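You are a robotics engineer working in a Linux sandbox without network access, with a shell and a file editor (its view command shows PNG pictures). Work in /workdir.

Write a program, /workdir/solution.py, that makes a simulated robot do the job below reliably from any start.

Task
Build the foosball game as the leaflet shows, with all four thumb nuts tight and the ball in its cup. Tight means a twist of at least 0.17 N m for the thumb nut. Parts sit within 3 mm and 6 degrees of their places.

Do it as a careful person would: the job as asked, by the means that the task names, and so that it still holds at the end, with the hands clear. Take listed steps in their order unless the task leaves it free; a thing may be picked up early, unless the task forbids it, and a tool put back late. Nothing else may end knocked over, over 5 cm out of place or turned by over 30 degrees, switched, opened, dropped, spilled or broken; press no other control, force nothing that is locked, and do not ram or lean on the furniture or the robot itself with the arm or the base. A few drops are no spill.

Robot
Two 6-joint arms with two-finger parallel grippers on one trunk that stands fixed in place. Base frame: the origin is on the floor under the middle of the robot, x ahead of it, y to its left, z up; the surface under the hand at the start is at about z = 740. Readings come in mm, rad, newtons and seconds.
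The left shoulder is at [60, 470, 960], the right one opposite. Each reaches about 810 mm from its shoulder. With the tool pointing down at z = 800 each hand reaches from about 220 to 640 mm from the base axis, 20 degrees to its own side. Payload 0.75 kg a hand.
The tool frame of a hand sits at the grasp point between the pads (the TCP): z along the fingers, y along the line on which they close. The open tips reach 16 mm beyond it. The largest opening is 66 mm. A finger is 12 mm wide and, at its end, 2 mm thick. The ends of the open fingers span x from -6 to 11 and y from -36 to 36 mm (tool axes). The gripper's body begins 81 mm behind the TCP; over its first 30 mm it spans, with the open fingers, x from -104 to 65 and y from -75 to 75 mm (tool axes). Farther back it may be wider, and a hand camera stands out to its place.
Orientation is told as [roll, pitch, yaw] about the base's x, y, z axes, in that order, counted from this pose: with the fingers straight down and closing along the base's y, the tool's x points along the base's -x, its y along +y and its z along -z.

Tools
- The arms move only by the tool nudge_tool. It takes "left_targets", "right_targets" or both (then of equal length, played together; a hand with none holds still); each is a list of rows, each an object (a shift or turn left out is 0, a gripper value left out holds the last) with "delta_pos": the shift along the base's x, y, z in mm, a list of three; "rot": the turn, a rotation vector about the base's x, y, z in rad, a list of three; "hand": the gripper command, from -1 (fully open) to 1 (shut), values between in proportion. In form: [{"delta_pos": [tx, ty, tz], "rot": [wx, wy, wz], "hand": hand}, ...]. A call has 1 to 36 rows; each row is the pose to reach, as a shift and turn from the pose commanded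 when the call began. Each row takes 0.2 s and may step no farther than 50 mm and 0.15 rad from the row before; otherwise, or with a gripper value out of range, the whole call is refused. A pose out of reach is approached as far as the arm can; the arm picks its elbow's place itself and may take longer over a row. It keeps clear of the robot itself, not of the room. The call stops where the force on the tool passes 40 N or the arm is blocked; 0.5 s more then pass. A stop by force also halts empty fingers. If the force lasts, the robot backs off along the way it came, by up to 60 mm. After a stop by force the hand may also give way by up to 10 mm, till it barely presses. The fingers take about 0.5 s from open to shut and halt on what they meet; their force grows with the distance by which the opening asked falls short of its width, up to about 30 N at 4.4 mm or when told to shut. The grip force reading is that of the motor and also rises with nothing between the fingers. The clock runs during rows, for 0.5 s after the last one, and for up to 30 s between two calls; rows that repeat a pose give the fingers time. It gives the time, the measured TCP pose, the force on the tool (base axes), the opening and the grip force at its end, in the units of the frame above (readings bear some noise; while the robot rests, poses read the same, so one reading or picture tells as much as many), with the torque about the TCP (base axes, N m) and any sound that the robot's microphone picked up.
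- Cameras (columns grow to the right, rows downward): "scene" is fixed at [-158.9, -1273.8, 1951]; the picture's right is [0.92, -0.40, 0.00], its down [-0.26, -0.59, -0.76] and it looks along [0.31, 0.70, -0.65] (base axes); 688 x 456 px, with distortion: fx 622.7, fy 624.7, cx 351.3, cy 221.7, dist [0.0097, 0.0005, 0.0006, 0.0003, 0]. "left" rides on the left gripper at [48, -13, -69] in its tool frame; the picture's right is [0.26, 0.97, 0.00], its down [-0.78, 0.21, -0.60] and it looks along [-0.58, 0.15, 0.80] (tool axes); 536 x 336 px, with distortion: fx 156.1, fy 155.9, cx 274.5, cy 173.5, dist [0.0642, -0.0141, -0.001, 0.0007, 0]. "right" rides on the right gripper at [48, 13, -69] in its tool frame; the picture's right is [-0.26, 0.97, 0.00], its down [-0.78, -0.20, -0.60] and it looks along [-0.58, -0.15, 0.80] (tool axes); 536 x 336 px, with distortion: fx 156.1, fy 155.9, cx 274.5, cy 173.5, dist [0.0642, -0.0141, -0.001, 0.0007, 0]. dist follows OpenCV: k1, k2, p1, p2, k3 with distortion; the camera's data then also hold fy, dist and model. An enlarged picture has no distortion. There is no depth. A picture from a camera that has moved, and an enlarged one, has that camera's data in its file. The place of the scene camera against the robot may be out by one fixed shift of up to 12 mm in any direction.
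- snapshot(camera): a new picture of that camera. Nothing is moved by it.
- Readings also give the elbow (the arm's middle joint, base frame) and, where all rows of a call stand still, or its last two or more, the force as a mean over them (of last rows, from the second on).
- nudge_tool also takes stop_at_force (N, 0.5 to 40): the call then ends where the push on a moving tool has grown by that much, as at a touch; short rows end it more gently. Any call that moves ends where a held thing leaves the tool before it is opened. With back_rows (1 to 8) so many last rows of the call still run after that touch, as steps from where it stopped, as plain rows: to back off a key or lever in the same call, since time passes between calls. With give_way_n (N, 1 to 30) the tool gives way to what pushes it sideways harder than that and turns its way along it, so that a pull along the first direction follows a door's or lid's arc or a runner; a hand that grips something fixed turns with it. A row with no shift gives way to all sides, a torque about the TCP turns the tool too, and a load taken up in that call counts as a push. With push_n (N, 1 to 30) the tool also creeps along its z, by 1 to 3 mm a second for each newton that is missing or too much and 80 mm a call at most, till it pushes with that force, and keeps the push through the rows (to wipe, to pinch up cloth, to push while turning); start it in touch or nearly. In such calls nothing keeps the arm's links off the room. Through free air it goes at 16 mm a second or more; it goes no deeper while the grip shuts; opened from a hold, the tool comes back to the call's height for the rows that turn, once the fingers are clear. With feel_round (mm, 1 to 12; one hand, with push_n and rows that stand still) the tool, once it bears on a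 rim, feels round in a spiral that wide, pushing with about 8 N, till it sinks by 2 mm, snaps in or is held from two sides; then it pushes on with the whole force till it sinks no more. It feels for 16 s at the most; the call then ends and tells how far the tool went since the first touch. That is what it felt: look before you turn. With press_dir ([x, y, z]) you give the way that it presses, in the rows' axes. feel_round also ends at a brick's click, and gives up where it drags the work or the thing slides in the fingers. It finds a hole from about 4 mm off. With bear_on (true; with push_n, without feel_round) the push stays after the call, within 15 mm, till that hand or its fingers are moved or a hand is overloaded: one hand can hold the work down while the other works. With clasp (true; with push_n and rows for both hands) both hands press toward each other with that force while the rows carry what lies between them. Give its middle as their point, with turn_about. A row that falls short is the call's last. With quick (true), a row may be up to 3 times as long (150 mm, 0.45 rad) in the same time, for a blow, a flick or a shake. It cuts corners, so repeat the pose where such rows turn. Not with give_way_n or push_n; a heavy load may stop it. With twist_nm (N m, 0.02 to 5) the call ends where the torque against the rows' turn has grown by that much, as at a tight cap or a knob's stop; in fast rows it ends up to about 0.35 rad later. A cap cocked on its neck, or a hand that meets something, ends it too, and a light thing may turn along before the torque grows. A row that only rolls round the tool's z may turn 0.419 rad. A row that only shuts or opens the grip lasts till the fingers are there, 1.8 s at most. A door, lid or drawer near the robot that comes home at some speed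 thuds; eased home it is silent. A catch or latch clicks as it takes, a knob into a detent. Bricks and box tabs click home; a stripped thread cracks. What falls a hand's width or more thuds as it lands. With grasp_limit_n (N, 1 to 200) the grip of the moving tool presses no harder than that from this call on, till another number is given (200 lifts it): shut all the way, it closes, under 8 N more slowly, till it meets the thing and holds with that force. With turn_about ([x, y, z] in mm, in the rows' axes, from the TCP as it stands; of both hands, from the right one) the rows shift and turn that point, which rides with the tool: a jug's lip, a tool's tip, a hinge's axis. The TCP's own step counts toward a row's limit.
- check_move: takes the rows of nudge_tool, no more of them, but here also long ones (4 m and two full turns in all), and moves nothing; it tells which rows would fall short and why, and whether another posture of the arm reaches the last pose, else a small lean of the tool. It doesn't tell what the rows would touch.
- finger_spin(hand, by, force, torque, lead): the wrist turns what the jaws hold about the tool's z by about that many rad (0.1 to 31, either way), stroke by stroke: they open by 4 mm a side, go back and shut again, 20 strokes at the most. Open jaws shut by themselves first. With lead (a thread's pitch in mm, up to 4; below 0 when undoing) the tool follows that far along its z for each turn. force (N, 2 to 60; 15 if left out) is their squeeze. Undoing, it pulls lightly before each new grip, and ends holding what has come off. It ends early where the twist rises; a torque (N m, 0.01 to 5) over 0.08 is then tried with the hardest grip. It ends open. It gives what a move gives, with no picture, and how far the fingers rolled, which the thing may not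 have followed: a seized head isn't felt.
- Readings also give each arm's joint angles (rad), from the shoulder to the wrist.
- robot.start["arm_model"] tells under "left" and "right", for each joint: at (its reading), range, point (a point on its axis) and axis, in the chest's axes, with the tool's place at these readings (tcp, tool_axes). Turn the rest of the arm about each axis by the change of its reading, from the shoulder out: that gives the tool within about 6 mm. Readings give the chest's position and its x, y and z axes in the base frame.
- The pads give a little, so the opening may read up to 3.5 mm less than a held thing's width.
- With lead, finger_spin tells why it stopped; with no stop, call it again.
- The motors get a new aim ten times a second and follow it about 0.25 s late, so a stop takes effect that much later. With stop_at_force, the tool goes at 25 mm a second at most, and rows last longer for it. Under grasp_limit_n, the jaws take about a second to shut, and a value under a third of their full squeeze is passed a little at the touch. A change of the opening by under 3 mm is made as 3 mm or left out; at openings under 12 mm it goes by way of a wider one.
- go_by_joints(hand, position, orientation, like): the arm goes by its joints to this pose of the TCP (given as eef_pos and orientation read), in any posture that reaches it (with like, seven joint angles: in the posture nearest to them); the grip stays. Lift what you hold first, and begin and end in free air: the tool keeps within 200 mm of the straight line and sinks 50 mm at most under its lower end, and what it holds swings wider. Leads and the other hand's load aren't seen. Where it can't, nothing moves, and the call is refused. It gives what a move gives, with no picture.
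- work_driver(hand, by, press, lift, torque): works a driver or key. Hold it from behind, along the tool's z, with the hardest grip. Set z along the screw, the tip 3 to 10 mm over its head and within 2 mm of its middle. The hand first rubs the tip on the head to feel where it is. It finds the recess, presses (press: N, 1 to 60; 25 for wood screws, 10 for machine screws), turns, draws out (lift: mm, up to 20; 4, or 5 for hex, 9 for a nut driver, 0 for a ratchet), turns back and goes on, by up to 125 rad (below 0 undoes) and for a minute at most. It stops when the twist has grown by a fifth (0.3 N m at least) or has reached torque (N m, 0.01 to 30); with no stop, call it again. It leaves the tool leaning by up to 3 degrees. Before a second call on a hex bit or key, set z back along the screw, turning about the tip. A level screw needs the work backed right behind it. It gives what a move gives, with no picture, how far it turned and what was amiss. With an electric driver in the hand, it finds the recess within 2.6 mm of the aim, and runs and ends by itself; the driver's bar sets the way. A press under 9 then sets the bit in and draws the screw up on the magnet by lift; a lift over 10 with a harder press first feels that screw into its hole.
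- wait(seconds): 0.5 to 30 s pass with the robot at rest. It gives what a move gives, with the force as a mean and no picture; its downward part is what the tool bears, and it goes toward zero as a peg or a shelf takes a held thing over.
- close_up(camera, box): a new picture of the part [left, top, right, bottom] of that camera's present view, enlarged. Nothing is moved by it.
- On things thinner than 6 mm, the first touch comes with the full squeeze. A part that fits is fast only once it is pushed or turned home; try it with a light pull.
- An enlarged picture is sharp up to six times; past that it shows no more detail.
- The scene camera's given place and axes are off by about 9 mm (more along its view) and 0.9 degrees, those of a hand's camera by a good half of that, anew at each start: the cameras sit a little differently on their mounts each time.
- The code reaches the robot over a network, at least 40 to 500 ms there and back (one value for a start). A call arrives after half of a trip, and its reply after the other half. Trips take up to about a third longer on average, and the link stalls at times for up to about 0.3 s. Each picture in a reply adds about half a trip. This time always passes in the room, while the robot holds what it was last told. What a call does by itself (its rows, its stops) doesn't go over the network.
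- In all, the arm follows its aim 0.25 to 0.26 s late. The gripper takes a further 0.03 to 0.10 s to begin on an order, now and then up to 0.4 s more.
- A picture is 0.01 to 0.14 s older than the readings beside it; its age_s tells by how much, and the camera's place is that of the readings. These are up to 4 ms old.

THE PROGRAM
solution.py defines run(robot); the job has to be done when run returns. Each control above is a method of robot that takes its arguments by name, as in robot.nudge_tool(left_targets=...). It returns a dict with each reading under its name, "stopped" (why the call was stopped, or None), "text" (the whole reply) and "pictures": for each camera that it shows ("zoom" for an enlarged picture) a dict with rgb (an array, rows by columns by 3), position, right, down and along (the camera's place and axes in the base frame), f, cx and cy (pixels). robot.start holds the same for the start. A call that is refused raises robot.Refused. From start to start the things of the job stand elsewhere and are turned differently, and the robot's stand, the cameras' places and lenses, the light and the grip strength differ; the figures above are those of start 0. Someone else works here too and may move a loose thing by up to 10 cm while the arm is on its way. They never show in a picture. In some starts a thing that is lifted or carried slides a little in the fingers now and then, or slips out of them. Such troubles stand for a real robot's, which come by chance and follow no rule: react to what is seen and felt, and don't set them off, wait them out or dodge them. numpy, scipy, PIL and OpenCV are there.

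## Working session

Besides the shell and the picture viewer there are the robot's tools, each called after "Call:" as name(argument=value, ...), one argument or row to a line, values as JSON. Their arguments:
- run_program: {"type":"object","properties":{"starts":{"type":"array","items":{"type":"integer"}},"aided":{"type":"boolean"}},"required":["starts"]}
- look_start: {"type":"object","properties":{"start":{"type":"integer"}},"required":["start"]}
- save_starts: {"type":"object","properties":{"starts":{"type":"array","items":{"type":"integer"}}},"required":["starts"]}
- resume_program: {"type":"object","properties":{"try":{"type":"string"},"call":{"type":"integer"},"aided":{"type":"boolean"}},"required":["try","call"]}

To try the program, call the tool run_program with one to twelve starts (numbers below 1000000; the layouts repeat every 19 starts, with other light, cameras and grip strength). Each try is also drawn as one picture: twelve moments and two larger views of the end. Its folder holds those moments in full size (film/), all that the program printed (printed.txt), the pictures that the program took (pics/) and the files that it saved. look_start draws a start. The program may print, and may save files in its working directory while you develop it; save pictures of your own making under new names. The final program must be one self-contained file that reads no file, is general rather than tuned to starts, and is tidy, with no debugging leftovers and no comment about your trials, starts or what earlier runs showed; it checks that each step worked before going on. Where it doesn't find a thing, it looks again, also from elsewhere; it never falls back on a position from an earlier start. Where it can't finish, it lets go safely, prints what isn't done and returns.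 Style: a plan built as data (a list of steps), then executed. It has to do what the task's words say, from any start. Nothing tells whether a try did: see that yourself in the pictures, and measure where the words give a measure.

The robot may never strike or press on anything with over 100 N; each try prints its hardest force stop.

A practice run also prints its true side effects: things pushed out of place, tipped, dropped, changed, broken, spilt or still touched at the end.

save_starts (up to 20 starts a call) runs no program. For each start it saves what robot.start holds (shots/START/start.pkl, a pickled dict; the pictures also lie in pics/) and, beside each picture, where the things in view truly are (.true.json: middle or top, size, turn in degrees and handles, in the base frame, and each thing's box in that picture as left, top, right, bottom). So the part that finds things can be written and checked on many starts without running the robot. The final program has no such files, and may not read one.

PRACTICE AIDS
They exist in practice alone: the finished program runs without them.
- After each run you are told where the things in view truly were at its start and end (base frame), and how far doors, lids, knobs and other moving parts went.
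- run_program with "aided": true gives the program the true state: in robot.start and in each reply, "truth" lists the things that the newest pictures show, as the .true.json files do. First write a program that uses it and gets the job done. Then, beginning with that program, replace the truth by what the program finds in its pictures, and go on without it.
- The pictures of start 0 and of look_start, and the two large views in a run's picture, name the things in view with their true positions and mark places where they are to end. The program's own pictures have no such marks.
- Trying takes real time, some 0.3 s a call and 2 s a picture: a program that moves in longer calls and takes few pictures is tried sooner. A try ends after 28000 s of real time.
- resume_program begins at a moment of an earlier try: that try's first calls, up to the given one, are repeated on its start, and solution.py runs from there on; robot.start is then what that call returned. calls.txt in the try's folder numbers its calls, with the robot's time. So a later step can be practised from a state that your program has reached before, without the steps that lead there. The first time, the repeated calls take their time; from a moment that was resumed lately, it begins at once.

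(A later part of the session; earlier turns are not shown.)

```bash
cd /workdir; cat src/m_scout.py
```

```text
# ---------------------------------------------------------------- getting about and looking

PARKING = np.array([250.0, 520.0, 1020.0])
OVERVIEWS = ((500, 0), (500, 200), (500, -200), (620, 0), (380, 0))
TILES = (((-20, 0), (-20, 180), (-20, 330), (-20, 480)),
         ((-170, 130), (130, 130), (130, 360), (-170, 360), (-20, 630)))
NOOKS = ([((s * 75, t * 105, 8), (70, 12)) for s in SIDES for t in SIDES] + [((s * 175, 0, 8), (18, 85)) for s in SIDES]
         + [((s * 65, 0, PITCH_LEVEL + 8), (60, 60)) for s in SIDES])


def patch_at(point, half_x, half_y):
    return np.asarray(point, float) + block((-half_x, -half_y, 0), (half_x, half_y, 0))


def border(colours, table, inward):
    """An edge of the table: the innermost long straight edge between the large things on it and the robot's stand.

    The end of a rail or rod may overhang it.
    """
    along = np.cross(EZ, inward)
    feet = np.vstack([thing.corners() for thing in [table.cabinet] + table.fixtures]
                     + [(thing.corners() + thing.middle) / 2 for thing in table.loose if thing.kind.large])
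    gaps, slopes = grid(np.arange(14, 290, 3.0), np.arange(-0.14, 0.141, 0.014)).T
    normals, marks = inward - np.outer(slopes, along), np.arange((feet @ along).min(), (feet @ along).max(), 20)
    offsets = (normals @ feet.T).min(1) - gaps
    depths = offsets[:, None] + np.outer(slopes, marks)
    points, steps, counts = depths[..., None] * inward + np.outer(marks, along) + EZ * TABLE, np.zeros((len(gaps), 3)), 6.0
    for c in colours:
        before, after = (c.view.project(points + inward * side)[0] for side in (-6, 6))
        seen = c.free.take(c.index(before)) & c.free.take(c.index(after))
        steps = steps + (np.tanh((c.view.sample(after) - c.view.sample(before)) / 0.3) * seen[..., None]).sum(1)
        counts = counts + seen.sum(1)
    scores, middles = np.linalg.norm(steps, axis=1) / counts * (points[..., 0].mean(1) > STAND_FRONT + 3), depths.mean(1)
    inner = middles[scores >= 0.55 * scores.max()].max()
    best = np.argmax(scores * (np.abs(middles - inner) < 14))
    record("edge", None, normal=normals[best], offset=offsets[best], gap=gaps[best], score=scores[best], top=scores.max())
    return np.r_[normals[best, :2], offsets[best]] if scores[best] > 0.22 else np.r_[inward[:2], (feet @ inward).min() - 5]


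def mesh_of(view, place, side):
    """How much fine pattern a view shows on the wide face of a goal at x = 16 * side."""
    face = grid([15.0 * side], np.arange(-18, 18, 0.4), np.arange(12, 34, 0.4))
    shown = view.sample(view.project(apply(place, face))[0].reshape(90, -1, 2))[..., 2]
    return float(np.median(np.abs(cv2.GaussianBlur(shown, (0, 0), 1.0) - cv2.GaussianBlur(shown, (0, 0), 4.0))))


class Scout:
    """Moves the arms through free air, and keeps the list of what is on the table true by looking.

    Glare can spoil a thing's edges; `leniency` is how much weaker a match than usual is accepted.
    """

    def __init__(self, robot):
        self.arms = [Arm(robot, side) for side in ("left", "right")]
        self.table, self.parked = Table(flat_pose(*OVERVIEWS[0], TABLE)), set()
        self.leniency = 0.0

    def park(self, arm):
        if arm not in self.parked:
            arm.follow(route(arm, pose(PARKING * (1, arm.sign, 1), DOWN), self.table.relief()))
            self.parked.add(arm)

    def go(self, arm, goal, load=None, opening=None):
        """Brings a hand to a pose over all that stands about, once the other hand is out of the way."""
        self.park(self.arms[1 - self.arms.index(arm)])
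        self.parked.discard(arm)
        bulk = () if load is None else [apply(load.hold, load.thing.kind.bulk)]
        arm.follow(route(arm, goal, self.table.relief(load and load.thing), *bulk), opening)

    def face(self, points, distance, arms=None, directions=None, blockers=()):
        """Turns a camera on these points, from above unless directions are given; tells whose it is, or None."""
        target, relief, offers = points.mean(0), self.table.relief(), []
        for arm in arms or self.arms:
            outward = unit((target - arm.link.shoulder) * (1, 1, 0))
            slants = [outward * math.sin(angle * DEG) - EZ * math.cos(angle * DEG) for angle in range(0, 60, 11)]
            cost, tool = viewpoint(arm, points, distance, slants if directions is None else directions, relief, blockers)
            offers.append((cost + 0.17 * (arm in self.parked), arm, tool))
        _, arm, tool = min(offers, key=lambda offer: offer[0])
        if tool is None:
            return None
        try:
            self.go(arm, tool, opening=OPEN)
        except OutOfReach:
            return arm if norm((arm.tool - tool)[:3, 3]) < 40 and turns_from(arm.tool, tool) < 12 * DEG else None
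        return arm

    # The cabinet.

    def spot_cabinet(self):
        """Finds the cabinet without knowing where it is."""
        for x, y in [self.table.cabinet.pose[:2, 3], *OVERVIEWS]:
            area = patch_at((x, y, TABLE + 30), 220, 220)
            arm = self.face(area, 400)
            if arm:
                view = arm.look(area)
                quality, place = find(built(tuple(self.table.seated)), [Colours(view)], [], within(area.mean(0), 400), (0,))
                record("spot", view, [(CABINET, place)] * (place is not None), quality=quality)
                if quality > 0.42:
                    return self.table.move_cabinet(levelled(place, TABLE))
        raise Trouble("the cabinet is not to be seen")

    def sight_cabinet(self, arm, views, shift=3.0):
        """The cabinet's pose as this hand sees it; it may have moved by about `shift`."""
        table = self.table
        doubt = arm.doubt(table.cabinet.pose[:3, 3]) + spread((0, 0, shift / 2.5), (shift, shift, 0))
        found = fit(views, CABINET, table.cabinet.pose, doubt, table.bodies(table.cabinet))
        record("cabinet", views, [(CABINET, found.pose)], share=found.share, count=found.count)
        if found.share < 0.4 - 0.6 * self.leniency or found.count < 30:
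            raise Trouble("the cabinet is not where it was")
        table.move_cabinet(levelled(found.pose, TABLE))
        return found.pose

    def anchored(self, views, cabinet):
        """The views that show the cabinet at this pose, moved so that they show it where the table has it."""
        for view in views:
            view.pose = self.table.cabinet.pose @ inverse(cabinet) @ view.pose
        return views

    def locate_cabinet(self):
        """Looks at the cabinet from above, and for it if it has been moved; gives the views."""
        for shift in (8.0, 15.0):
            arm = self.face(self.table.cabinet.corners(), 290)
            try:
                if arm:
                    views = [arm.look(self.table.cabinet.corners(15))]
                    return self.anchored(views, self.sight_cabinet(arm, views, shift))
            except Trouble:
                pass
            self.spot_cabinet()
        raise Trouble("the cabinet is not to be seen")

    def calibrate(self):
        for _ in range(3):
            self.spot_cabinet()
            calibration = Calibration(self.arms, self.table.cabinet.pose)
            for arm in sorted(self.arms, key=lambda a: a in self.parked):
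                self.go(arm, calibration.stance(arm, *STANCES[0]))
                if not calibration.measure(arm):
                    break
            else:
                return self.table.move_cabinet(calibration.cabinet)
        raise Trouble("the cameras could not be calibrated")

    # The loose things.

    def scan(self, tiles):
        """Views of the table on both sides of the cabinet, and the colours of wide ones from near it."""
        views, wide = [], []
        for arm in sorted(self.arms, key=lambda a: a in self.parked):
            for x, y in tiles:
                area = patch_at(self.table.cabinet.pose[:3, 3] + (x, arm.sign * y, 5), 260, 140)
                if self.face(area, 430, [arm]):
                    views.append(arm.look(area))
                    record("tile", views[-1])
                    if y < 200:
                        wide.append(Colours(arm.look()))
        return views, wide

    def scan_nooks(self):
        """Views of the places in and round the cabinet that its walls hide from most sides."""
        cabinet, views = self.table.cabinet, []
        slants = [turn(EZ * heading * DEG) @ (lean, 0, -1) for lean in (0.25, 0.7) for heading in range(0, 360, 45)]
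        for middle, (x, y) in sorted(NOOKS, key=lambda nook: apply(cabinet.pose, nook[0])[1]):
            area = apply(cabinet.pose, middle + grid((-x, 0, x), (-y, 0, y), [0]))
            slants.sort(key=lambda slant: slant @ (area.mean(0) - cabinet.middle))
            arm = self.face(area, 260, directions=slants[:12], blockers=self.table.bodies())
            if arm:
                views.append(arm.look(patch_at(area.mean(0), 120, 120)))
                record("nook", views[-1])
        return views, []

    def survey(self, kinds):
        """Finds a loose thing of each of these kinds, and all that stands about.

        The large things come first: before any of them has been moved, they tell where the table ends.
        """
        table, views, wide, centre = self.table, [], [], self.table.cabinet.pose[:3, 3]
        table.loose, untouched = [], table.borders is NO_BORDERS
        for tiles in (*TILES, None):
            more, wider = self.scan(tiles) if tiles else self.scan_nooks()
            views, wide = views + more, wide + wider
            if not table.fixtures:
                quality, place = find(LEAFLET, wide, [table.cabinet.body], within(centre + EX * 300, 330))
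                record("found", None, kind=LEAFLET.name, quality=quality, pose=place)
                table.fixtures = [Thing(LEAFLET, place)] if quality > 0.35 else []
            colours = [Colours(view, table.masks()) for view in views]
            for c, thing in itertools.product(colours, table.assembly + table.loose):
                c.claim(*thing.body)
            for large in (True, False):
                if large and untouched:
                    table.borders = NO_BORDERS
                missing = Counter(kinds) - Counter(thing.kind for thing in table.loose)
                table.loose += find_all([kind for kind in missing.elements() if kind.large == large], colours, table.bodies(),
                                        lambda kind: table.odds(kind, centre, 700), 0 if tiles else len(more))
                self.find_boards(colours)
                if untouched:
                    table.borders = [border(wide, table, EX), border(colours, table, EY), border(colours, table, -EY)]
                    table.loose = [thing for thing in table.loose if table.bears(thing.middle)]
            if len(table.loose) == len(kinds):
                break

    def find_boards(self, colours):
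        """Finds the rack under the rods and the tray under the other parts.

        Glare on the table can pass for a board, so the rails on their rests give further guesses for the tray.
        """
        table = self.table
        rails = [levelled(place, TABLE) for thing in table.loose if thing.kind is RAIL for place in thing.pose @ RAIL.twins]
        for kind, hints in ((RACK, []), (TRAY, [rail @ pose(-EY * y) for rail in rails for y in RAIL_RESTS if rail[0, 0] > 0.7])):
            hints += [thing.pose for thing in table.fixtures if thing.kind is kind]
            table.fixtures = [thing for thing in table.fixtures if thing.kind is not kind]
            on_it = [t.middle for t in table.loose if (t.kind in RODS.values()) == (kind is RACK)]
            middle, known = np.median(on_it + [hint[:3, 3] for hint in hints] or [table.cabinet.middle], axis=0), table.bodies()
            nearest = sorted(colours, key=lambda c: norm(c.view.eye - middle) - 1e3 * in_sight([c], kind, pose(middle)))[:3]
            offers = [judge(kind, nearest, hint, spread((0.4, 0.4, 2), (8, 8, 2), hint), known) for hint in hints]
            quality, place = max(offers + [find(kind, colours, known, within(middle, 160))], key=lambda offer: offer[0])
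            record("found", None, kind=kind.name, quality=quality, pose=place)
            table.fixtures += [Thing(kind, place)] if quality > 0.25 else []

    def refit(self, views, thing, doubt, weakest=0.0):
        """Fits a thing anew; gives the share of its edges that show, or 0 if the views or the worst of them show too few."""
        kind, known = thing.kind, self.table.bodies(thing)
        first = fit(views, kind.shape, thing.pose, doubt + kind.sway(thing.pose), known)
        places = [first.pose @ guise for guise in kind.guises if first.share < 0.68]
        others = [fit(views, kind.shape, place, loose_doubt(kind, place, 12, 2.5, views[0].eye), known) for place in places]
        found = max([first] + others, key=lambda offer: offer.share + 0.09 * (offer is first))
        record(thing.kind.name, views, [(thing.kind.shape, found.pose)], share=found.share, count=found.count, weakest=found.weakest)
        if found.share < 0.44 - self.leniency or found.weakest < weakest - self.leniency or found.count < 12:
            return 0.0
        thing.pose = min(found.pose @ kind.twins, key=lambda twin: turns_from(twin, thing.pose))
        return found.share

    def recognise(self, views, thing, radius, sure):
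        """Fits a loose thing anew and, unless that is `sure`, looks for it within a radius; tells whether it shows."""
        table, kind, known, eye = self.table, thing.kind, self.table.bodies(thing), views[0].eye
        colours = [Colours(view, table.masks()) for view in views]
        for c, other in itertools.product(colours, table.assembly + table.loose):
            if other is not thing and other.kind.key == kind.key:
                c.claim(*other.body)
        quality, place = judge(kind, colours, thing.pose, loose_doubt(kind, thing.pose, 6, 5, eye), known)
        quality *= in_sight(colours, kind, place) > 0.7
        record("kept", views, [(kind.shape, place)], kind=kind, quality=quality)
        if quality < sure:
            anew = find(kind, colours, known, table.odds(kind, thing.middle, radius), ALL_LEVELS)
            quality, place = max((quality + 0.03, place), anew, key=lambda offer: offer[0])
            record("refound", views, [(kind.shape, place)], kind=kind, quality=quality)
        if quality < 0.57 - 0.6 * self.leniency:
            return False
        thing.pose = place
        if kind.guises:
            self.refit(views, thing, loose_doubt(kind, place, 1, 0.5, eye) + spread(0, EX * 12 * kind.shape.slender, place))
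        thing.pose = shifted(thing.pose, (eye - thing.middle) * table.sunken(thing) / (eye[2] - thing.middle[2]))
        return True

    def inspect(self, thing):
        """Takes two near looks at a loose thing and its neighbours, and looks for it if it has been moved."""
        table, kind = self.table, thing.kind
        for margin in (35, 150):
            area = thing.corners(margin) * (1, 1, 0) + EZ * thing.middle[2]
            arm = self.face(area, np.clip(110 + 0.7 * kind.shape.reach + 1.3 * margin, 170, 360), blockers=table.bodies(thing))
            if not arm:
                continue
            views = [arm.look(area)]
            self.go(arm, beside(arm, arm.tool, 45, table.relief()))
            views.append(arm.look(area))
            if self.recognise(views, thing, kind.shape.reach + margin, 0.8):
                for other in table.loose:
                    if other is not thing and all(view.shows(view.project(other.corners())[0], 0).all() for view in views):
                        self.recognise(views, other, other.kind.shape.reach + 10, 0.68)
                return self.orient_goal(thing) if kind is GOAL else None
        table.loose.remove(thing)
        table.phantoms.append(thing)
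        raise Trouble(f"the {kind.name} is not where it was")

    def orient_goal(self, goal):
        """From above a goal looks the same both ways round: its wide faces tell which one has the net."""
        meshes = {}
        for side in SIDES:
            face = apply(goal.pose, grid([16.0 * side], (-22, 22), (14, 46)))
            directions = [turn(EZ * aside * DEG) @ goal.pose[:3, :3] @ (-side * math.sin(angle * DEG), 0, -math.cos(angle * DEG))
                          for angle in (42, 32, 55) for aside in (0, -25, 25)]
            arm = self.face(face, 170, directions=directions, blockers=self.table.bodies(goal))
            if arm:
                view = arm.look(goal.corners(12))
                self.refit([view], goal, loose_doubt(GOAL, goal.pose, 2, 2.5, view.eye))
                meshes[side] = mesh_of(view, goal.pose, side)
                record("mesh", view, [goal.body], side=side, mesh=meshes[side])
        if meshes.get(-1, 0.01) > meshes.get(1, 0.01):
            goal.pose = goal.pose @ spins(2)[1]
```

```bash
cd /workdir; python3 - <<'E'
import ast,collections,re
src=open('solution.py').read(); t=ast.parse(src)
names=collections.Counter(re.findall(r'[A-Za-z_]\w*',src))
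for n in ast.walk(t):
    if isinstance(n,(ast.FunctionDef,ast.ClassDef)) and names[n.name]<2 and not n.name.startswith('__'): print('unused def',n.name)
for n in t.body:
    if isinstance(n,ast.Assign):
        for x in ast.walk(n):
            if isinstance(x,ast.Name) and isinstance(x.ctx,ast.Store) and names[x.id]<2: print('unused global',x.id)
for f in ast.walk(t):
    if isinstance(f,ast.FunctionDef):
        st={x.id for x in ast.walk(f) if isinstance(x,ast.Name) and isinstance(x.ctx,ast.Store)}
        ld={x.id for x in ast.walk(f) if isinstance(x,ast.Name) and isinstance(x.ctx,ast.Load)}
        args={a.arg for a in f.args.args}
        for v in (st|args)-ld-{'_','self'}: print('unused',f.name,v)
print([l for l in src.splitlines() if l.strip().startswith('#') and '-----' not in l])
print([l.strip() for l in src.splitlines() if 'print(' in l])
E
```

```text
['    # From readings to true poses and back.', '    # Pictures.', '    # Moves.', '    # Reach.', '#', "# The arms don't reach every seat where the cabinet first stands, so a hand draws it by a stud or pin.", "# A station is the cabinet's centre, as a complex number, and its yaw.", '    # The cabinet.', '    # The loose things.', '    # Taking.', '    # Putting down.', '    # Screwing.', '    # Centring.', '    # Towing.']
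['def footprint(kind, rest):', 'support, room = (carried(frames, points) for points in footprint(kind, rest))', 'perches = [perch for perch in perches if abs(relief.gap(apply(perch[0], footprint(kind, 0)[0]))) < 1.5 and not rest]', 'and relief.under(apply(spot, footprint(kind, rest)[0]), -20).min() > spot[2, 3] - 1.5]', 'print(f"{title}: {trouble}")', 'print(f"not done: centring the {step.title}")', 'print(f"not done: {step.title}")']
```

Call:
run_program(
  starts=[137,119,120,121,122,161,124,125,126,128,130,131],
)

```text
start 137: the program ran to its end; ended at 2277 s after 1582 calls; force stops 0; side effects: none; picture: runs/065_start137/film.png
truly, at the start (base frame, mm): foosball cabinet middle [482.0, -52.0, 791.0], turned 170.0 degrees; red keeper rod middle [418.0, 365.0, 787.0], turned -89.0 degrees; blue forward rod middle [396.0, 435.0, 771.0], turned -94.0 degrees; red forward rod middle [419.0, 260.0, 787.0], turned -89.0 degrees; blue keeper rod middle [466.0, 207.0, 787.0], turned 91.0 degrees; side rail middle [450.0, -243.0, 762.0], turned 0.0 degrees; goal middle [428.0, -340.0, 773.0], turned -90.0 degrees; red score bar middle [570.0, -451.0, 759.0], turned 1.0 degrees; side rail middle [450.0, -287.0, 762.0], turned 0.0 degrees; goal middle [428.0, -406.0, 773.0], turned -90.0 degrees; blue score bar middle [538.0, -373.0, 760.0], turned 0.0 degrees; yellow ball middle [495.0, -363.0, 757.0], turned -124.0 degrees; thumb nut middle [322.0, -342.0, 756.0], turned -90.0 degrees; thumb nut middle [322.0, -398.0, 756.0], turned -90.0 degrees; thumb nut middle [367.0, -342.0, 756.0], turned -90.0 degrees; thumb nut middle [307.0, -453.0, 748.0], turned -43.0 degrees
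truly, at the end (base frame, mm): foosball cabinet middle [418.0, -27.0, 791.0], turned 158.0 degrees; red keeper rod middle [521.0, -57.0, 803.0], turned 159.0 degrees; blue forward rod middle [438.0, -75.0, 803.0], turned -21.0 degrees; red forward rod middle [391.0, -6.0, 803.0], turned 158.0 degrees; blue keeper rod middle [308.0, -24.0, 803.0], turned -22.0 degrees; side rail middle [441.0, 34.0, 828.0], turned 159.0 degrees; goal middle [271.0, 16.0, 789.0], turned 158.0 degrees; red score bar middle [544.0, -91.0, 834.0], turned 158.0 degrees; side rail middle [384.0, -112.0, 828.0], turned 159.0 degrees; goal middle [554.0, -96.0, 789.0], turned -22.0 degrees; blue score bar middle [281.0, 12.0, 834.0], turned -21.0 degrees; thumb nut middle [507.0, 8.0, 842.0], turned 42.0 degrees; thumb nut middle [449.0, -139.0, 842.0], turned 57.0 degrees; thumb nut middle [319.0, -88.0, 842.0], turned -7.0 degrees; thumb nut middle [377.0, 59.0, 842.0], turned -74.0 degrees; foosball parts board middle [444.0, -330.0, 748.0], turned -90.0 degrees

start 119: the program ran to its end; ended at 2288 s after 1083 calls; force stops 1, the hardest at 40 N; side effects: none; picture: runs/065_start119/film.png
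truly, at the start (base frame, mm): foosball cabinet middle [546.0, 20.0, 791.0], turned -178.0 degrees; red keeper rod middle [514.0, 475.0, 787.0], turned -99.0 degrees; blue forward rod middle [552.0, 415.0, 787.0], turned 81.0 degrees; red forward rod middle [499.0, 371.0, 787.0], turned -99.0 degrees; blue keeper rod middle [536.0, 311.0, 787.0], turned 81.0 degrees; side rail middle [500.0, -133.0, 762.0], turned -1.0 degrees; goal middle [475.0, -229.0, 773.0], turned -91.0 degrees; red score bar middle [538.0, -264.0, 760.0], turned -1.0 degrees; side rail middle [499.0, -177.0, 762.0], turned -1.0 degrees; goal middle [473.0, -295.0, 773.0], turned -91.0 degrees; blue score bar middle [584.0, -265.0, 760.0], turned -1.0 degrees; yellow ball middle [631.0, -264.0, 758.0], turned -91.0 degrees; thumb nut middle [369.0, -229.0, 756.0], turned -91.0 degrees; thumb nut middle [357.0, -351.0, 748.0], turned 48.0 degrees; thumb nut middle [414.0, -345.0, 751.0], turned -7.0 degrees; thumb nut middle [416.0, -252.0, 756.0], turned -54.0 degrees
truly, at the end (base frame, mm): foosball cabinet middle [452.0, 5.0, 791.0], turned -163.0 degrees; red keeper rod middle [514.0, 475.0, 787.0], turned -99.0 degrees; blue forward rod middle [552.0, 415.0, 787.0], turned 81.0 degrees; red forward rod middle [499.0, 371.0, 787.0], turned -99.0 degrees; blue keeper rod middle [536.0, 311.0, 787.0], turned 81.0 degrees; side rail middle [501.0, -145.0, 762.0], turned 2.0 degrees; goal middle [712.0, 80.0, 756.0], turned 177.0 degrees; red score bar middle [548.0, -273.0, 760.0], turned 2.0 degrees; side rail middle [503.0, -189.0, 762.0], turned 2.0 degrees; goal middle [311.0, -53.0, 789.0], turned -163.0 degrees; blue score bar middle [594.0, -271.0, 760.0], turned 2.0 degrees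; yellow ball middle [642.0, -267.0, 758.0], turned -88.0 degrees; thumb nut middle [378.0, -250.0, 756.0], turned -88.0 degrees; thumb nut middle [359.0, -361.0, 748.0], turned 27.0 degrees; thumb nut middle [416.0, -355.0, 751.0], turned 3.0 degrees; thumb nut middle [424.0, -268.0, 756.0], turned -50.0 degrees
goal at the red end: the left hand is held up
goal at the red end: the goal does not sit in the fingers as it should
goal at the red end: the left arm was stopped: stopped in row 33 (left hand): the held thing left the tool; the commanded pose is now the measured one
goal at the red end: the left arm was stopped: stopped in row 9 (left hand): the force on the tool passed its limit at 40 N (the readings are from after the stop); the commanded pose is now the measured one
goal at the red end: no hand can bring a goal to its seat
goal at the red end: no hand can bring a goal to its seat
goal at the red end: no hand can bring a goal to its seat
goal at the red end: no hand can bring a goal to its seat
goal at the red end: no hand can bring a goal to its seat
goal at the red end: no hand can bring a goal to its seat
goal at the red end: no hand can bring a goal to its seat
goal at the red end: no hand can bring a goal to its seat
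not done: goal at the red end
not done: red keeper rod
not done: red forward rod
not done: blue keeper rod
not done: blue forward rod
not done: rail on the cup's side
not done: rail on the plain side
not done: nut at the red end, cup's side
not done: nut at the blue end, cup's side
not done: nut at the red end, plain side
not done: nut at the blue end, plain side
not done: red score bar
not done: blue score bar
not done: ball in its cup

start 120: the program ran to its end; ended at 2581 s after 1588 calls; force stops 0; side effects: none; picture: runs/065_start120/film.png
truly, at the start (base frame, mm): foosball cabinet middle [439.0, 52.0, 791.0], turned 8.0 degrees; red keeper rod middle [366.0, 433.0, 787.0], turned -96.0 degrees; blue forward rod middle [407.0, 375.0, 787.0], turned 84.0 degrees; red forward rod middle [356.0, 328.0, 787.0], turned -96.0 degrees; blue keeper rod middle [397.0, 271.0, 787.0], turned 84.0 degrees; side rail middle [424.0, -192.0, 762.0], turned 179.0 degrees; goal middle [378.0, -290.0, 773.0], turned -90.0 degrees; red score bar middle [442.0, -323.0, 760.0], turned 0.0 degrees; side rail middle [400.0, -237.0, 762.0], turned 0.0 degrees; goal middle [391.0, -410.0, 770.0], turned 165.0 degrees; blue score bar middle [526.0, -351.0, 760.0], turned 78.0 degrees; yellow ball middle [531.0, -404.0, 749.0], turned -42.0 degrees; thumb nut middle [296.0, -284.0, 756.0], turned 31.0 degrees; thumb nut middle [272.0, -348.0, 756.0], turned -90.0 degrees; thumb nut middle [360.0, -336.0, 756.0], turned -50.0 degrees; thumb nut middle [331.0, -388.0, 756.0], turned 48.0 degrees
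truly, at the end (base frame, mm): foosball cabinet middle [374.0, 0.0, 791.0], turned -27.0 degrees; red keeper rod middle [278.0, 38.0, 803.0], turned -27.0 degrees; blue forward rod middle [360.0, 48.0, 803.0], turned 153.0 degrees; red forward rod middle [399.0, -24.0, 803.0], turned -27.0 degrees; blue keeper rod middle [486.0, -16.0, 803.0], turned 153.0 degrees; side rail middle [344.0, -57.0, 828.0], turned -27.0 degrees; goal middle [245.0, 81.0, 789.0], turned 153.0 degrees; red score bar middle [254.0, 76.0, 834.0], turned 153.0 degrees; side rail middle [415.0, 83.0, 828.0], turned -27.0 degrees; goal middle [516.0, -56.0, 789.0], turned -27.0 degrees; blue score bar middle [506.0, -51.0, 834.0], turned -27.0 degrees; yellow ball middle [337.0, -76.0, 807.0], turned 98.0 degrees; thumb nut middle [282.0, -26.0, 842.0], turned -20.0 degrees; thumb nut middle [478.0, 51.0, 842.0], turned 116.0 degrees; thumb nut middle [407.0, -90.0, 842.0], turned 48.0 degrees; thumb nut middle [353.0, 115.0, 842.0], turned -120.0 degrees
goal at the red end: the goal is not in its seat

start 121: the program ran to its end; ended at 2328 s after 1413 calls; force stops 0; side effects: none; picture: runs/065_start121/film.png
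truly, at the start (base frame, mm): foosball cabinet middle [420.0, -17.0, 791.0], turned -90.0 degrees; red keeper rod middle [370.0, 399.0, 787.0], turned -93.0 degrees; blue forward rod middle [413.0, 343.0, 787.0], turned 87.0 degrees; red forward rod middle [364.0, 294.0, 787.0], turned -93.0 degrees; blue keeper rod middle [407.0, 238.0, 787.0], turned 87.0 degrees; side rail middle [400.0, -243.0, 762.0], turned 0.0 degrees; goal middle [378.0, -340.0, 773.0], turned -90.0 degrees; red score bar middle [442.0, -373.0, 760.0], turned 0.0 degrees; side rail middle [422.0, -275.0, 762.0], turned 0.0 degrees; goal middle [378.0, -406.0, 773.0], turned -90.0 degrees; blue score bar middle [488.0, -373.0, 760.0], turned 0.0 degrees; yellow ball middle [535.0, -370.0, 758.0], turned -90.0 degrees; thumb nut middle [272.0, -342.0, 756.0], turned -90.0 degrees; thumb nut middle [273.0, -454.0, 748.0], turned 12.0 degrees; thumb nut middle [533.0, -438.0, 756.0], turned 117.0 degrees; thumb nut middle [312.0, -362.0, 756.0], turned 71.0 degrees
truly, at the end (base frame, mm): foosball cabinet middle [356.0, -46.0, 791.0], turned -77.0 degrees; red keeper rod middle [324.0, 53.0, 803.0], turned -78.0 degrees; blue forward rod middle [383.0, -6.0, 803.0], turned 102.0 degrees; red forward rod middle [356.0, -81.0, 803.0], turned -77.0 degrees; blue keeper rod middle [415.0, -143.0, 803.0], turned 103.0 degrees; side rail middle [446.0, -27.0, 828.0], turned -77.0 degrees; goal middle [403.0, -192.0, 789.0], turned -77.0 degrees; red score bar middle [339.0, 94.0, 834.0], turned -77.0 degrees; side rail middle [293.0, -61.0, 828.0], turned 103.0 degrees; goal middle [337.0, 105.0, 789.0], turned 103.0 degrees; blue score bar middle [400.0, -181.0, 834.0], turned -78.0 degrees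; yellow ball middle [275.0, -65.0, 807.0], turned 12.0 degrees; thumb nut middle [308.0, -129.0, 842.0], turned -108.0 degrees; thumb nut middle [462.0, -94.0, 842.0], turned -124.0 degrees; thumb nut middle [431.0, 42.0, 842.0], turned 158.0 degrees; thumb nut middle [277.0, 8.0, 842.0], turned -52.0 degrees
red score bar: the red score bar is not as it was

start 122: the program ran to its end; ended at 3485 s after 2081 calls; force stops 1, the hardest at 40 N; side effects: none; picture: runs/065_start122/film.png
truly, at the start (base frame, mm): foosball cabinet middle [446.0, -68.0, 791.0], turned -95.0 degrees; red keeper rod middle [375.0, 347.0, 787.0], turned -92.0 degrees; blue forward rod middle [420.0, 293.0, 787.0], turned 88.0 degrees; red forward rod middle [372.0, 242.0, 787.0], turned -92.0 degrees; blue keeper rod middle [417.0, 188.0, 787.0], turned 88.0 degrees; side rail middle [400.0, -293.0, 762.0], turned 0.0 degrees; goal middle [378.0, -390.0, 773.0], turned -90.0 degrees; red score bar middle [442.0, -423.0, 760.0], turned 0.0 degrees; side rail middle [400.0, -337.0, 762.0], turned 0.0 degrees; goal middle [391.0, -482.0, 773.0], turned 134.0 degrees; blue score bar middle [489.0, -478.0, 760.0], turned -173.0 degrees; yellow ball middle [535.0, -420.0, 758.0], turned -90.0 degrees; thumb nut middle [260.0, -408.0, 756.0], turned -68.0 degrees; thumb nut middle [264.0, -503.0, 748.0], turned -154.0 degrees; thumb nut middle [313.0, -500.0, 750.0], turned -74.0 degrees; thumb nut middle [317.0, -418.0, 756.0], turned -33.0 degrees
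truly, at the end (base frame, mm): foosball cabinet middle [464.0, -86.0, 791.0], turned -117.0 degrees; red keeper rod middle [504.0, 10.0, 803.0], turned -117.0 degrees; blue forward rod middle [513.0, -73.0, 803.0], turned 63.0 degrees; red forward rod middle [440.0, -112.0, 803.0], turned -117.0 degrees; blue keeper rod middle [449.0, -197.0, 803.0], turned 63.0 degrees; side rail middle [546.0, -127.0, 828.0], turned 63.0 degrees; goal middle [407.0, -228.0, 789.0], turned -117.0 degrees; red score bar middle [541.0, 33.0, 834.0], turned 63.0 degrees; side rail middle [406.0, -56.0, 828.0], turned 63.0 degrees; goal middle [545.0, 43.0, 789.0], turned 63.0 degrees; blue score bar middle [413.0, -218.0, 834.0], turned 63.0 degrees; yellow ball middle [389.0, -49.0, 807.0], turned 96.0 degrees; thumb nut middle [578.0, -66.0, 842.0], turned 66.0 degrees; thumb nut middle [374.0, -119.0, 842.0], turned -167.0 degrees; thumb nut middle [515.0, -191.0, 842.0], turned 14.0 degrees; thumb nut middle [438.0, 6.0, 842.0], turned 121.0 degrees
goal at the blue end: the right arm was stopped: stopped in row 5 (right hand): the force on the tool passed its limit at 40 N (the readings are from after the stop); the commanded pose is now the measured one
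goal at the blue end: the goal is not as it was
goal at the red end: no hand can bring a goal to its seat
goal at the red end: no hand can bring a goal to its seat
goal at the red end: no hand can bring a goal to its seat
goal at the red end: the goal is not as it was
rail on the cup's side: the rail can't be seated as it is held
nut at the blue end, cup's side: the thumb nut is not in its seat
nut at the blue end, cup's side: the thumb nut is not where it was
ball in its cup: the fingers did not get the ball
ball in its cup: the right arm was stopped: stopped in row 1 (right hand): the held thing left the tool; the commanded pose is now the measured one
ball in its cup: the ball can't be seated as it is held

start 161: the program ran to its end; ended at 2946 s after 1628 calls; force stops 0; side effects: none; picture: runs/065_start161/film.png
truly, at the start (base frame, mm): foosball cabinet middle [601.0, -65.0, 791.0], turned 174.0 degrees; red keeper rod middle [532.0, 398.0, 787.0], turned -87.0 degrees; blue forward rod middle [581.0, 347.0, 787.0], turned 93.0 degrees; red forward rod middle [537.0, 293.0, 787.0], turned -87.0 degrees; blue keeper rod middle [586.0, 242.0, 787.0], turned 93.0 degrees; side rail middle [490.0, -242.0, 761.0], turned -4.0 degrees; goal middle [528.0, -340.0, 773.0], turned -90.0 degrees; red score bar middle [592.0, -373.0, 760.0], turned 0.0 degrees; side rail middle [550.0, -287.0, 762.0], turned 0.0 degrees; goal middle [525.0, -396.0, 773.0], turned -176.0 degrees; blue score bar middle [667.0, -390.0, 760.0], turned -89.0 degrees; yellow ball middle [687.0, -451.0, 749.0], turned 151.0 degrees; thumb nut middle [425.0, -367.0, 756.0], turned -168.0 degrees; thumb nut middle [453.0, -458.0, 751.0], turned -175.0 degrees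; thumb nut middle [504.0, -454.0, 748.0], turned -113.0 degrees; thumb nut middle [467.0, -398.0, 756.0], turned -90.0 degrees
truly, at the end (base frame, mm): foosball cabinet middle [493.0, -40.0, 791.0], turned -52.0 degrees; red keeper rod middle [419.0, 38.0, 803.0], turned -52.0 degrees; blue forward rod middle [502.0, 9.0, 803.0], turned 128.0 degrees; red forward rod middle [509.0, -74.0, 803.0], turned -52.0 degrees; blue keeper rod middle [584.0, -99.0, 803.0], turned 128.0 degrees; side rail middle [565.0, 17.0, 828.0], turned -52.0 degrees; goal middle [598.0, -151.0, 789.0], turned -52.0 degrees; red score bar middle [417.0, 79.0, 834.0], turned -52.0 degrees; side rail middle [442.0, -81.0, 828.0], turned -52.0 degrees; goal middle [410.0, 88.0, 789.0], turned 128.0 degrees; blue score bar middle [590.0, -143.0, 834.0], turned -52.0 degrees; yellow ball middle [425.0, -92.0, 807.0], turned 138.0 degrees; thumb nut middle [485.0, -136.0, 842.0], turned 4.0 degrees; thumb nut middle [522.0, 72.0, 842.0], turned 145.0 degrees; thumb nut middle [609.0, -38.0, 842.0], turned -98.0 degrees; thumb nut middle [398.0, -26.0, 842.0], turned -118.0 degrees

start 124: the program ran to its end; ended at 2215 s after 1505 calls; force stops 0; side effects: none; picture: runs/065_start124/film.png
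truly, at the start (base frame, mm): foosball cabinet middle [534.0, -66.0, 791.0], turned -88.0 degrees; red keeper rod middle [476.0, 334.0, 787.0], turned -94.0 degrees; blue forward rod middle [518.0, 278.0, 787.0], turned 86.0 degrees; red forward rod middle [468.0, 229.0, 787.0], turned -94.0 degrees; blue keeper rod middle [511.0, 173.0, 787.0], turned 86.0 degrees; side rail middle [500.0, -293.0, 762.0], turned 0.0 degrees; goal middle [469.0, -397.0, 773.0], turned 164.0 degrees; red score bar middle [478.0, -502.0, 752.0], turned 89.0 degrees; side rail middle [500.0, -337.0, 762.0], turned 0.0 degrees; goal middle [478.0, -456.0, 773.0], turned -90.0 degrees; blue score bar middle [562.0, -408.0, 760.0], turned -96.0 degrees; yellow ball middle [554.0, -457.0, 757.0], turned 31.0 degrees; thumb nut middle [373.0, -486.0, 756.0], turned 178.0 degrees; thumb nut middle [384.0, -383.0, 756.0], turned 100.0 degrees; thumb nut middle [630.0, -507.0, 751.0], turned -10.0 degrees; thumb nut middle [417.0, -448.0, 756.0], turned -90.0 degrees
truly, at the end (base frame, mm): foosball cabinet middle [419.0, -86.0, 791.0], turned -74.0 degrees; red keeper rod middle [380.0, 10.0, 803.0], turned -74.0 degrees; blue forward rod middle [446.0, -42.0, 803.0], turned 106.0 degrees; red forward rod middle [420.0, -121.0, 803.0], turned -74.0 degrees; blue keeper rod middle [485.0, -177.0, 803.0], turned 106.0 degrees; side rail middle [507.0, -60.0, 828.0], turned 107.0 degrees; goal middle [389.0, 64.0, 789.0], turned -74.0 degrees; red score bar middle [392.0, 54.0, 834.0], turned 106.0 degrees; side rail middle [356.0, -103.0, 828.0], turned -74.0 degrees; goal middle [474.0, -227.0, 789.0], turned -74.0 degrees; blue score bar middle [472.0, -217.0, 834.0], turned -74.0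 degrees; yellow ball middle [336.0, -109.0, 807.0], turned -9.0 degrees; thumb nut middle [336.0, -37.0, 842.0], turned 4.0 degrees; thumb nut middle [375.0, -171.0, 842.0], turned -123.0 degrees; thumb nut middle [488.0, 8.0, 842.0], turned 8.0 degrees; thumb nut middle [527.0, -127.0, 842.0], turned -136.0 degrees
blue keeper rod: the blue keeper rod can't be seated as it is held
red score bar: the red score bar can't be seated as it is held

start 125: the program ran to its end; ended at 2621 s after 1808 calls; force stops 0; side effects: none; picture: runs/065_start125/film.png
truly, at the start (base frame, mm): foosball cabinet middle [451.0, 25.0, 791.0], turned -177.0 degrees; red keeper rod middle [367.0, 474.0, 787.0], turned -82.0 degrees; blue forward rod middle [419.0, 428.0, 787.0], turned 98.0 degrees; red forward rod middle [380.0, 370.0, 787.0], turned -82.0 degrees; blue keeper rod middle [433.0, 324.0, 787.0], turned 98.0 degrees; side rail middle [367.0, -127.0, 762.0], turned 6.0 degrees; goal middle [379.0, -230.0, 773.0], turned -88.0 degrees; red score bar middle [444.0, -261.0, 760.0], turned 2.0 degrees; side rail middle [399.0, -176.0, 762.0], turned 2.0 degrees; goal middle [381.0, -296.0, 773.0], turned -88.0 degrees; blue score bar middle [494.0, -252.0, 760.0], turned -178.0 degrees; yellow ball middle [316.0, -222.0, 757.0], turned -134.0 degrees; thumb nut middle [273.0, -236.0, 756.0], turned -88.0 degrees; thumb nut middle [275.0, -292.0, 756.0], turned -88.0 degrees; thumb nut middle [322.0, -277.0, 756.0], turned 159.0 degrees; thumb nut middle [369.0, -350.0, 748.0], turned 17.0 degrees
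truly, at the end (base frame, mm): foosball cabinet middle [390.0, -12.0, 791.0], turned -6.0 degrees; red keeper rod middle [283.0, -11.0, 803.0], turned -6.0 degrees; blue forward rod middle [360.0, 27.0, 803.0], turned 174.0 degrees; red forward rod middle [422.0, -25.0, 803.0], turned -6.0 degrees; blue keeper rod middle [496.0, 13.0, 803.0], turned 174.0 degrees; side rail middle [383.0, -77.0, 828.0], turned -6.0 degrees; goal middle [542.0, -15.0, 789.0], turned -6.0 degrees; red score bar middle [251.0, 17.0, 834.0], turned -6.0 degrees; side rail middle [399.0, 79.0, 828.0], turned 174.0 degrees; goal middle [240.0, 17.0, 789.0], turned 174.0 degrees; blue score bar middle [531.0, -14.0, 834.0], turned 174.0 degrees; yellow ball middle [382.0, -95.0, 807.0], turned 65.0 degrees; thumb nut middle [330.0, 87.0, 842.0], turned 65.0 degrees; thumb nut middle [313.0, -70.0, 842.0], turned -90.0 degrees; thumb nut middle [452.0, -84.0, 842.0], turned 45.0 degrees; thumb nut middle [469.0, 73.0, 842.0], turned 122.0 degrees

start 126: the program ran to its end; ended at 2725 s after 1535 calls; force stops 0; side effects: none; picture: runs/065_start126/film.png
truly, at the start (base frame, mm): foosball cabinet middle [572.0, 112.0, 791.0], turned -10.0 degrees; red keeper rod middle [528.0, 564.0, 787.0], turned -90.0 degrees; blue forward rod middle [575.0, 511.0, 787.0], turned 90.0 degrees; red forward rod middle [529.0, 459.0, 787.0], turned -90.0 degrees; blue keeper rod middle [576.0, 406.0, 787.0], turned 90.0 degrees; side rail middle [558.0, -83.0, 762.0], turned 1.0 degrees; goal middle [537.0, -181.0, 773.0], turned -89.0 degrees; red score bar middle [601.0, -213.0, 760.0], turned 1.0 degrees; side rail middle [558.0, -127.0, 762.0], turned 1.0 degrees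; goal middle [538.0, -247.0, 773.0], turned -89.0 degrees; blue score bar middle [647.0, -212.0, 760.0], turned 1.0 degrees; yellow ball middle [694.0, -209.0, 758.0], turned -89.0 degrees; thumb nut middle [612.0, -304.0, 748.0], turned -1.0 degrees; thumb nut middle [413.0, -304.0, 748.0], turned -124.0 degrees; thumb nut middle [415.0, -213.0, 756.0], turned -150.0 degrees; thumb nut middle [525.0, -299.0, 748.0], turned 95.0 degrees
truly, at the end (base frame, mm): foosball cabinet middle [440.0, 165.0, 791.0], turned 90.0 degrees; red keeper rod middle [451.0, 58.0, 803.0], turned 90.0 degrees; blue forward rod middle [403.0, 131.0, 803.0], turned -90.0 degrees; red forward rod middle [449.0, 199.0, 803.0], turned 90.0 degrees; blue keeper rod middle [402.0, 269.0, 803.0], turned -90.0 degrees; side rail middle [505.0, 165.0, 828.0], turned -90.0 degrees; goal middle [427.0, 14.0, 789.0], turned -90.0 degrees; red score bar middle [427.0, 24.0, 834.0], turned -90.0 degrees; side rail middle [347.0, 165.0, 828.0], turned 91.0 degrees; goal middle [426.0, 317.0, 789.0], turned 90.0 degrees; blue score bar middle [426.0, 306.0, 834.0], turned 90.0 degrees; yellow ball middle [524.0, 166.0, 807.0], turned -61.0 degrees; thumb nut middle [347.0, 235.0, 842.0], turned -168.0 degrees; thumb nut middle [505.0, 235.0, 842.0], turned -1.0 degrees; thumb nut middle [348.0, 95.0, 842.0], turned -166.0 degrees; thumb nut middle [506.0, 95.0, 842.0], turned 128.0 degrees

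start 128: the program ran to its end; ended at 2460 s after 1654 calls; force stops 0; side effects: none; picture: runs/065_start128/film.png
truly, at the start (base frame, mm): foosball cabinet middle [507.0, -42.0, 791.0], turned 2.0 degrees; red keeper rod middle [467.0, 424.0, 787.0], turned -109.0 degrees; blue forward rod middle [493.0, 359.0, 787.0], turned 71.0 degrees; red forward rod middle [433.0, 325.0, 787.0], turned -109.0 degrees; blue keeper rod middle [459.0, 260.0, 787.0], turned 71.0 degrees; side rail middle [450.0, -193.0, 762.0], turned 0.0 degrees; goal middle [428.0, -290.0, 773.0], turned -90.0 degrees; red score bar middle [492.0, -323.0, 760.0], turned 0.0 degrees; side rail middle [450.0, -237.0, 762.0], turned 0.0 degrees; goal middle [428.0, -356.0, 773.0], turned -90.0 degrees; blue score bar middle [538.0, -323.0, 760.0], turned 0.0 degrees; yellow ball middle [569.0, -404.0, 749.0], turned 161.0 degrees; thumb nut middle [314.0, -310.0, 756.0], turned -152.0 degrees; thumb nut middle [314.0, -414.0, 751.0], turned -5.0 degrees; thumb nut middle [367.0, -292.0, 756.0], turned -90.0 degrees; thumb nut middle [367.0, -348.0, 756.0], turned -90.0 degrees
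truly, at the end (base frame, mm): foosball cabinet middle [408.0, 19.0, 791.0], turned -52.0 degrees; red keeper rod middle [333.0, 97.0, 803.0], turned -52.0 degrees; blue forward rod middle [416.0, 68.0, 803.0], turned 128.0 degrees; red forward rod middle [421.0, -13.0, 803.0], turned -52.0 degrees; blue keeper rod middle [503.0, -42.0, 803.0], turned 128.0 degrees; side rail middle [480.0, 77.0, 828.0], turned 128.0 degrees; goal middle [325.0, 148.0, 789.0], turned 128.0 degrees; red score bar middle [332.0, 139.0, 834.0], turned 129.0 degrees; side rail middle [357.0, -20.0, 828.0], turned 128.0 degrees; goal middle [511.0, -92.0, 789.0], turned -52.0 degrees; blue score bar middle [506.0, -84.0, 834.0], turned 128.0 degrees; yellow ball middle [340.0, -34.0, 807.0], turned -65.0 degrees; thumb nut middle [313.0, 34.0, 842.0], turned -140.0 degrees; thumb nut middle [438.0, 131.0, 842.0], turned -97.0 degrees; thumb nut middle [524.0, 21.0, 842.0], turned -122.0 degrees; thumb nut middle [399.0, -76.0, 842.0], turned -161.0 degrees
goal at the blue end: the left arm was stopped: stopped in row 2 (left hand): the held thing left the tool; the commanded pose is now the measured one
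blue keeper rod: the blue keeper rod would not go in
blue keeper rod: there is no free way for the left arm
blue keeper rod: there is no free way for the left arm
blue keeper rod: there is no free way for the left arm
blue keeper rod: there is no free way for the left arm
blue keeper rod: there is no free way for the left arm
blue keeper rod: there is no free way for the left arm
blue keeper rod: there is no free way for the left arm
blue keeper rod: there is no free way for the left arm
blue keeper rod: there is no free way for the left arm

start 130: the program ran to its end; ended at 2657 s after 1538 calls; force stops 0; side effects: none; picture: runs/065_start130/film.png
truly, at the start (base frame, mm): foosball cabinet middle [566.0, 140.0, 791.0], turned -90.0 degrees; red keeper rod middle [559.0, 558.0, 787.0], turned -96.0 degrees; blue forward rod middle [599.0, 500.0, 787.0], turned 84.0 degrees; red forward rod middle [547.0, 453.0, 787.0], turned -96.0 degrees; blue keeper rod middle [587.0, 395.0, 787.0], turned 84.0 degrees; side rail middle [577.0, -92.0, 762.0], turned -5.0 degrees; goal middle [546.0, -187.0, 773.0], turned -95.0 degrees; red score bar middle [607.0, -226.0, 760.0], turned -5.0 degrees; side rail middle [573.0, -136.0, 762.0], turned -5.0 degrees; goal middle [522.0, -296.0, 771.0], turned -176.0 degrees; blue score bar middle [686.0, -275.0, 760.0], turned -47.0 degrees; yellow ball middle [535.0, -226.0, 757.0], turned 95.0 degrees; thumb nut middle [466.0, -173.0, 756.0], turned -46.0 degrees; thumb nut middle [435.0, -235.0, 756.0], turned -95.0 degrees; thumb nut middle [408.0, -292.0, 748.0], turned 54.0 degrees; thumb nut middle [480.0, -239.0, 756.0], turned -95.0 degrees
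truly, at the end (base frame, mm): foosball cabinet middle [443.0, 115.0, 791.0], turned -78.0 degrees; red keeper rod middle [410.0, 218.0, 803.0], turned -78.0 degrees; blue forward rod middle [469.0, 158.0, 803.0], turned 102.0 degrees; red forward rod middle [440.0, 81.0, 803.0], turned -78.0 degrees; blue keeper rod middle [500.0, 22.0, 803.0], turned 102.0 degrees; side rail middle [378.0, 101.0, 828.0], turned 102.0 degrees; goal middle [425.0, 267.0, 789.0], turned 102.0 degrees; red score bar middle [427.0, 256.0, 834.0], turned 102.0 degrees; side rail middle [533.0, 134.0, 828.0], turned 102.0 degrees; goal middle [488.0, -31.0, 789.0], turned -78.0 degrees; blue score bar middle [485.0, -20.0, 834.0], turned -78.0 degrees; yellow ball middle [360.0, 98.0, 807.0], turned 31.0 degrees; thumb nut middle [548.0, 65.0, 842.0], turned -150.0 degrees; thumb nut middle [519.0, 202.0, 842.0], turned -178.0 degrees; thumb nut middle [364.0, 170.0, 842.0], turned 43.0 degrees; thumb nut middle [393.0, 33.0, 842.0], turned -12.0 degrees
goal at the red end: the goal is not as it was

start 131: the program ran to its end; ended at 3026 s after 2148 calls; force stops 1, the hardest at 40 N; side effects: none; picture: runs/065_start131/film.png
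truly, at the start (base frame, mm): foosball cabinet middle [530.0, 100.0, 791.0], turned 3.0 degrees; red keeper rod middle [512.0, 481.0, 787.0], turned -79.0 degrees; blue forward rod middle [568.0, 438.0, 787.0], turned 101.0 degrees; red forward rod middle [533.0, 378.0, 787.0], turned -79.0 degrees; blue keeper rod middle [588.0, 335.0, 787.0], turned 101.0 degrees; side rail middle [502.0, -135.0, 760.0], turned 4.0 degrees; goal middle [516.0, -240.0, 773.0], turned -93.0 degrees; red score bar middle [577.0, -277.0, 760.0], turned -3.0 degrees; side rail middle [541.0, -189.0, 762.0], turned -3.0 degrees; goal middle [511.0, -306.0, 773.0], turned -93.0 degrees; blue score bar middle [623.0, -280.0, 760.0], turned -3.0 degrees; yellow ball middle [670.0, -280.0, 758.0], turned -93.0 degrees; thumb nut middle [410.0, -236.0, 756.0], turned -93.0 degrees; thumb nut middle [406.0, -292.0, 756.0], turned -93.0 degrees; thumb nut middle [422.0, -344.0, 750.0], turned -105.0 degrees; thumb nut middle [451.0, -294.0, 756.0], turned -93.0 degrees
truly, at the end (base frame, mm): foosball cabinet middle [496.0, 27.0, 791.0], turned 1.0 degrees; red keeper rod middle [393.0, 15.0, 803.0], turned 1.0 degrees; blue forward rod middle [463.0, 63.0, 803.0], turned -179.0 degrees; red forward rod middle [534.0, 18.0, 803.0], turned 1.0 degrees; blue keeper rod middle [599.0, 64.0, 803.0], turned -179.0 degrees; side rail middle [495.0, 119.0, 828.0], turned 1.0 degrees; goal middle [344.0, 38.0, 789.0], turned -179.0 degrees; red score bar middle [355.0, 39.0, 834.0], turned -179.0 degrees; side rail middle [497.0, -39.0, 828.0], turned 1.0 degrees; goal middle [648.0, 43.0, 789.0], turned 1.0 degrees; blue score bar middle [637.0, 42.0, 834.0], turned -179.0 degrees; yellow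 ball middle [498.0, -60.0, 807.0], turned 57.0 degrees; thumb nut middle [564.0, 120.0, 842.0], turned 94.0 degrees; thumb nut middle [567.0, -38.0, 842.0], turned -138.0 degrees; thumb nut middle [427.0, -40.0, 842.0], turned -2.0 degrees; thumb nut middle [424.0, 118.0, 842.0], turned 42.0 degrees
goal at the blue end: the goal is not in its seat
blue score bar: no hand can bring a blue score bar to its seat
ball in its cup: the ball would not go in
ball in its cup: the right arm was stopped: stopped in row 1 (right hand): the force on the tool passed its limit at 40 N (the readings are from after the stop); the commanded pose is now the measured one
```

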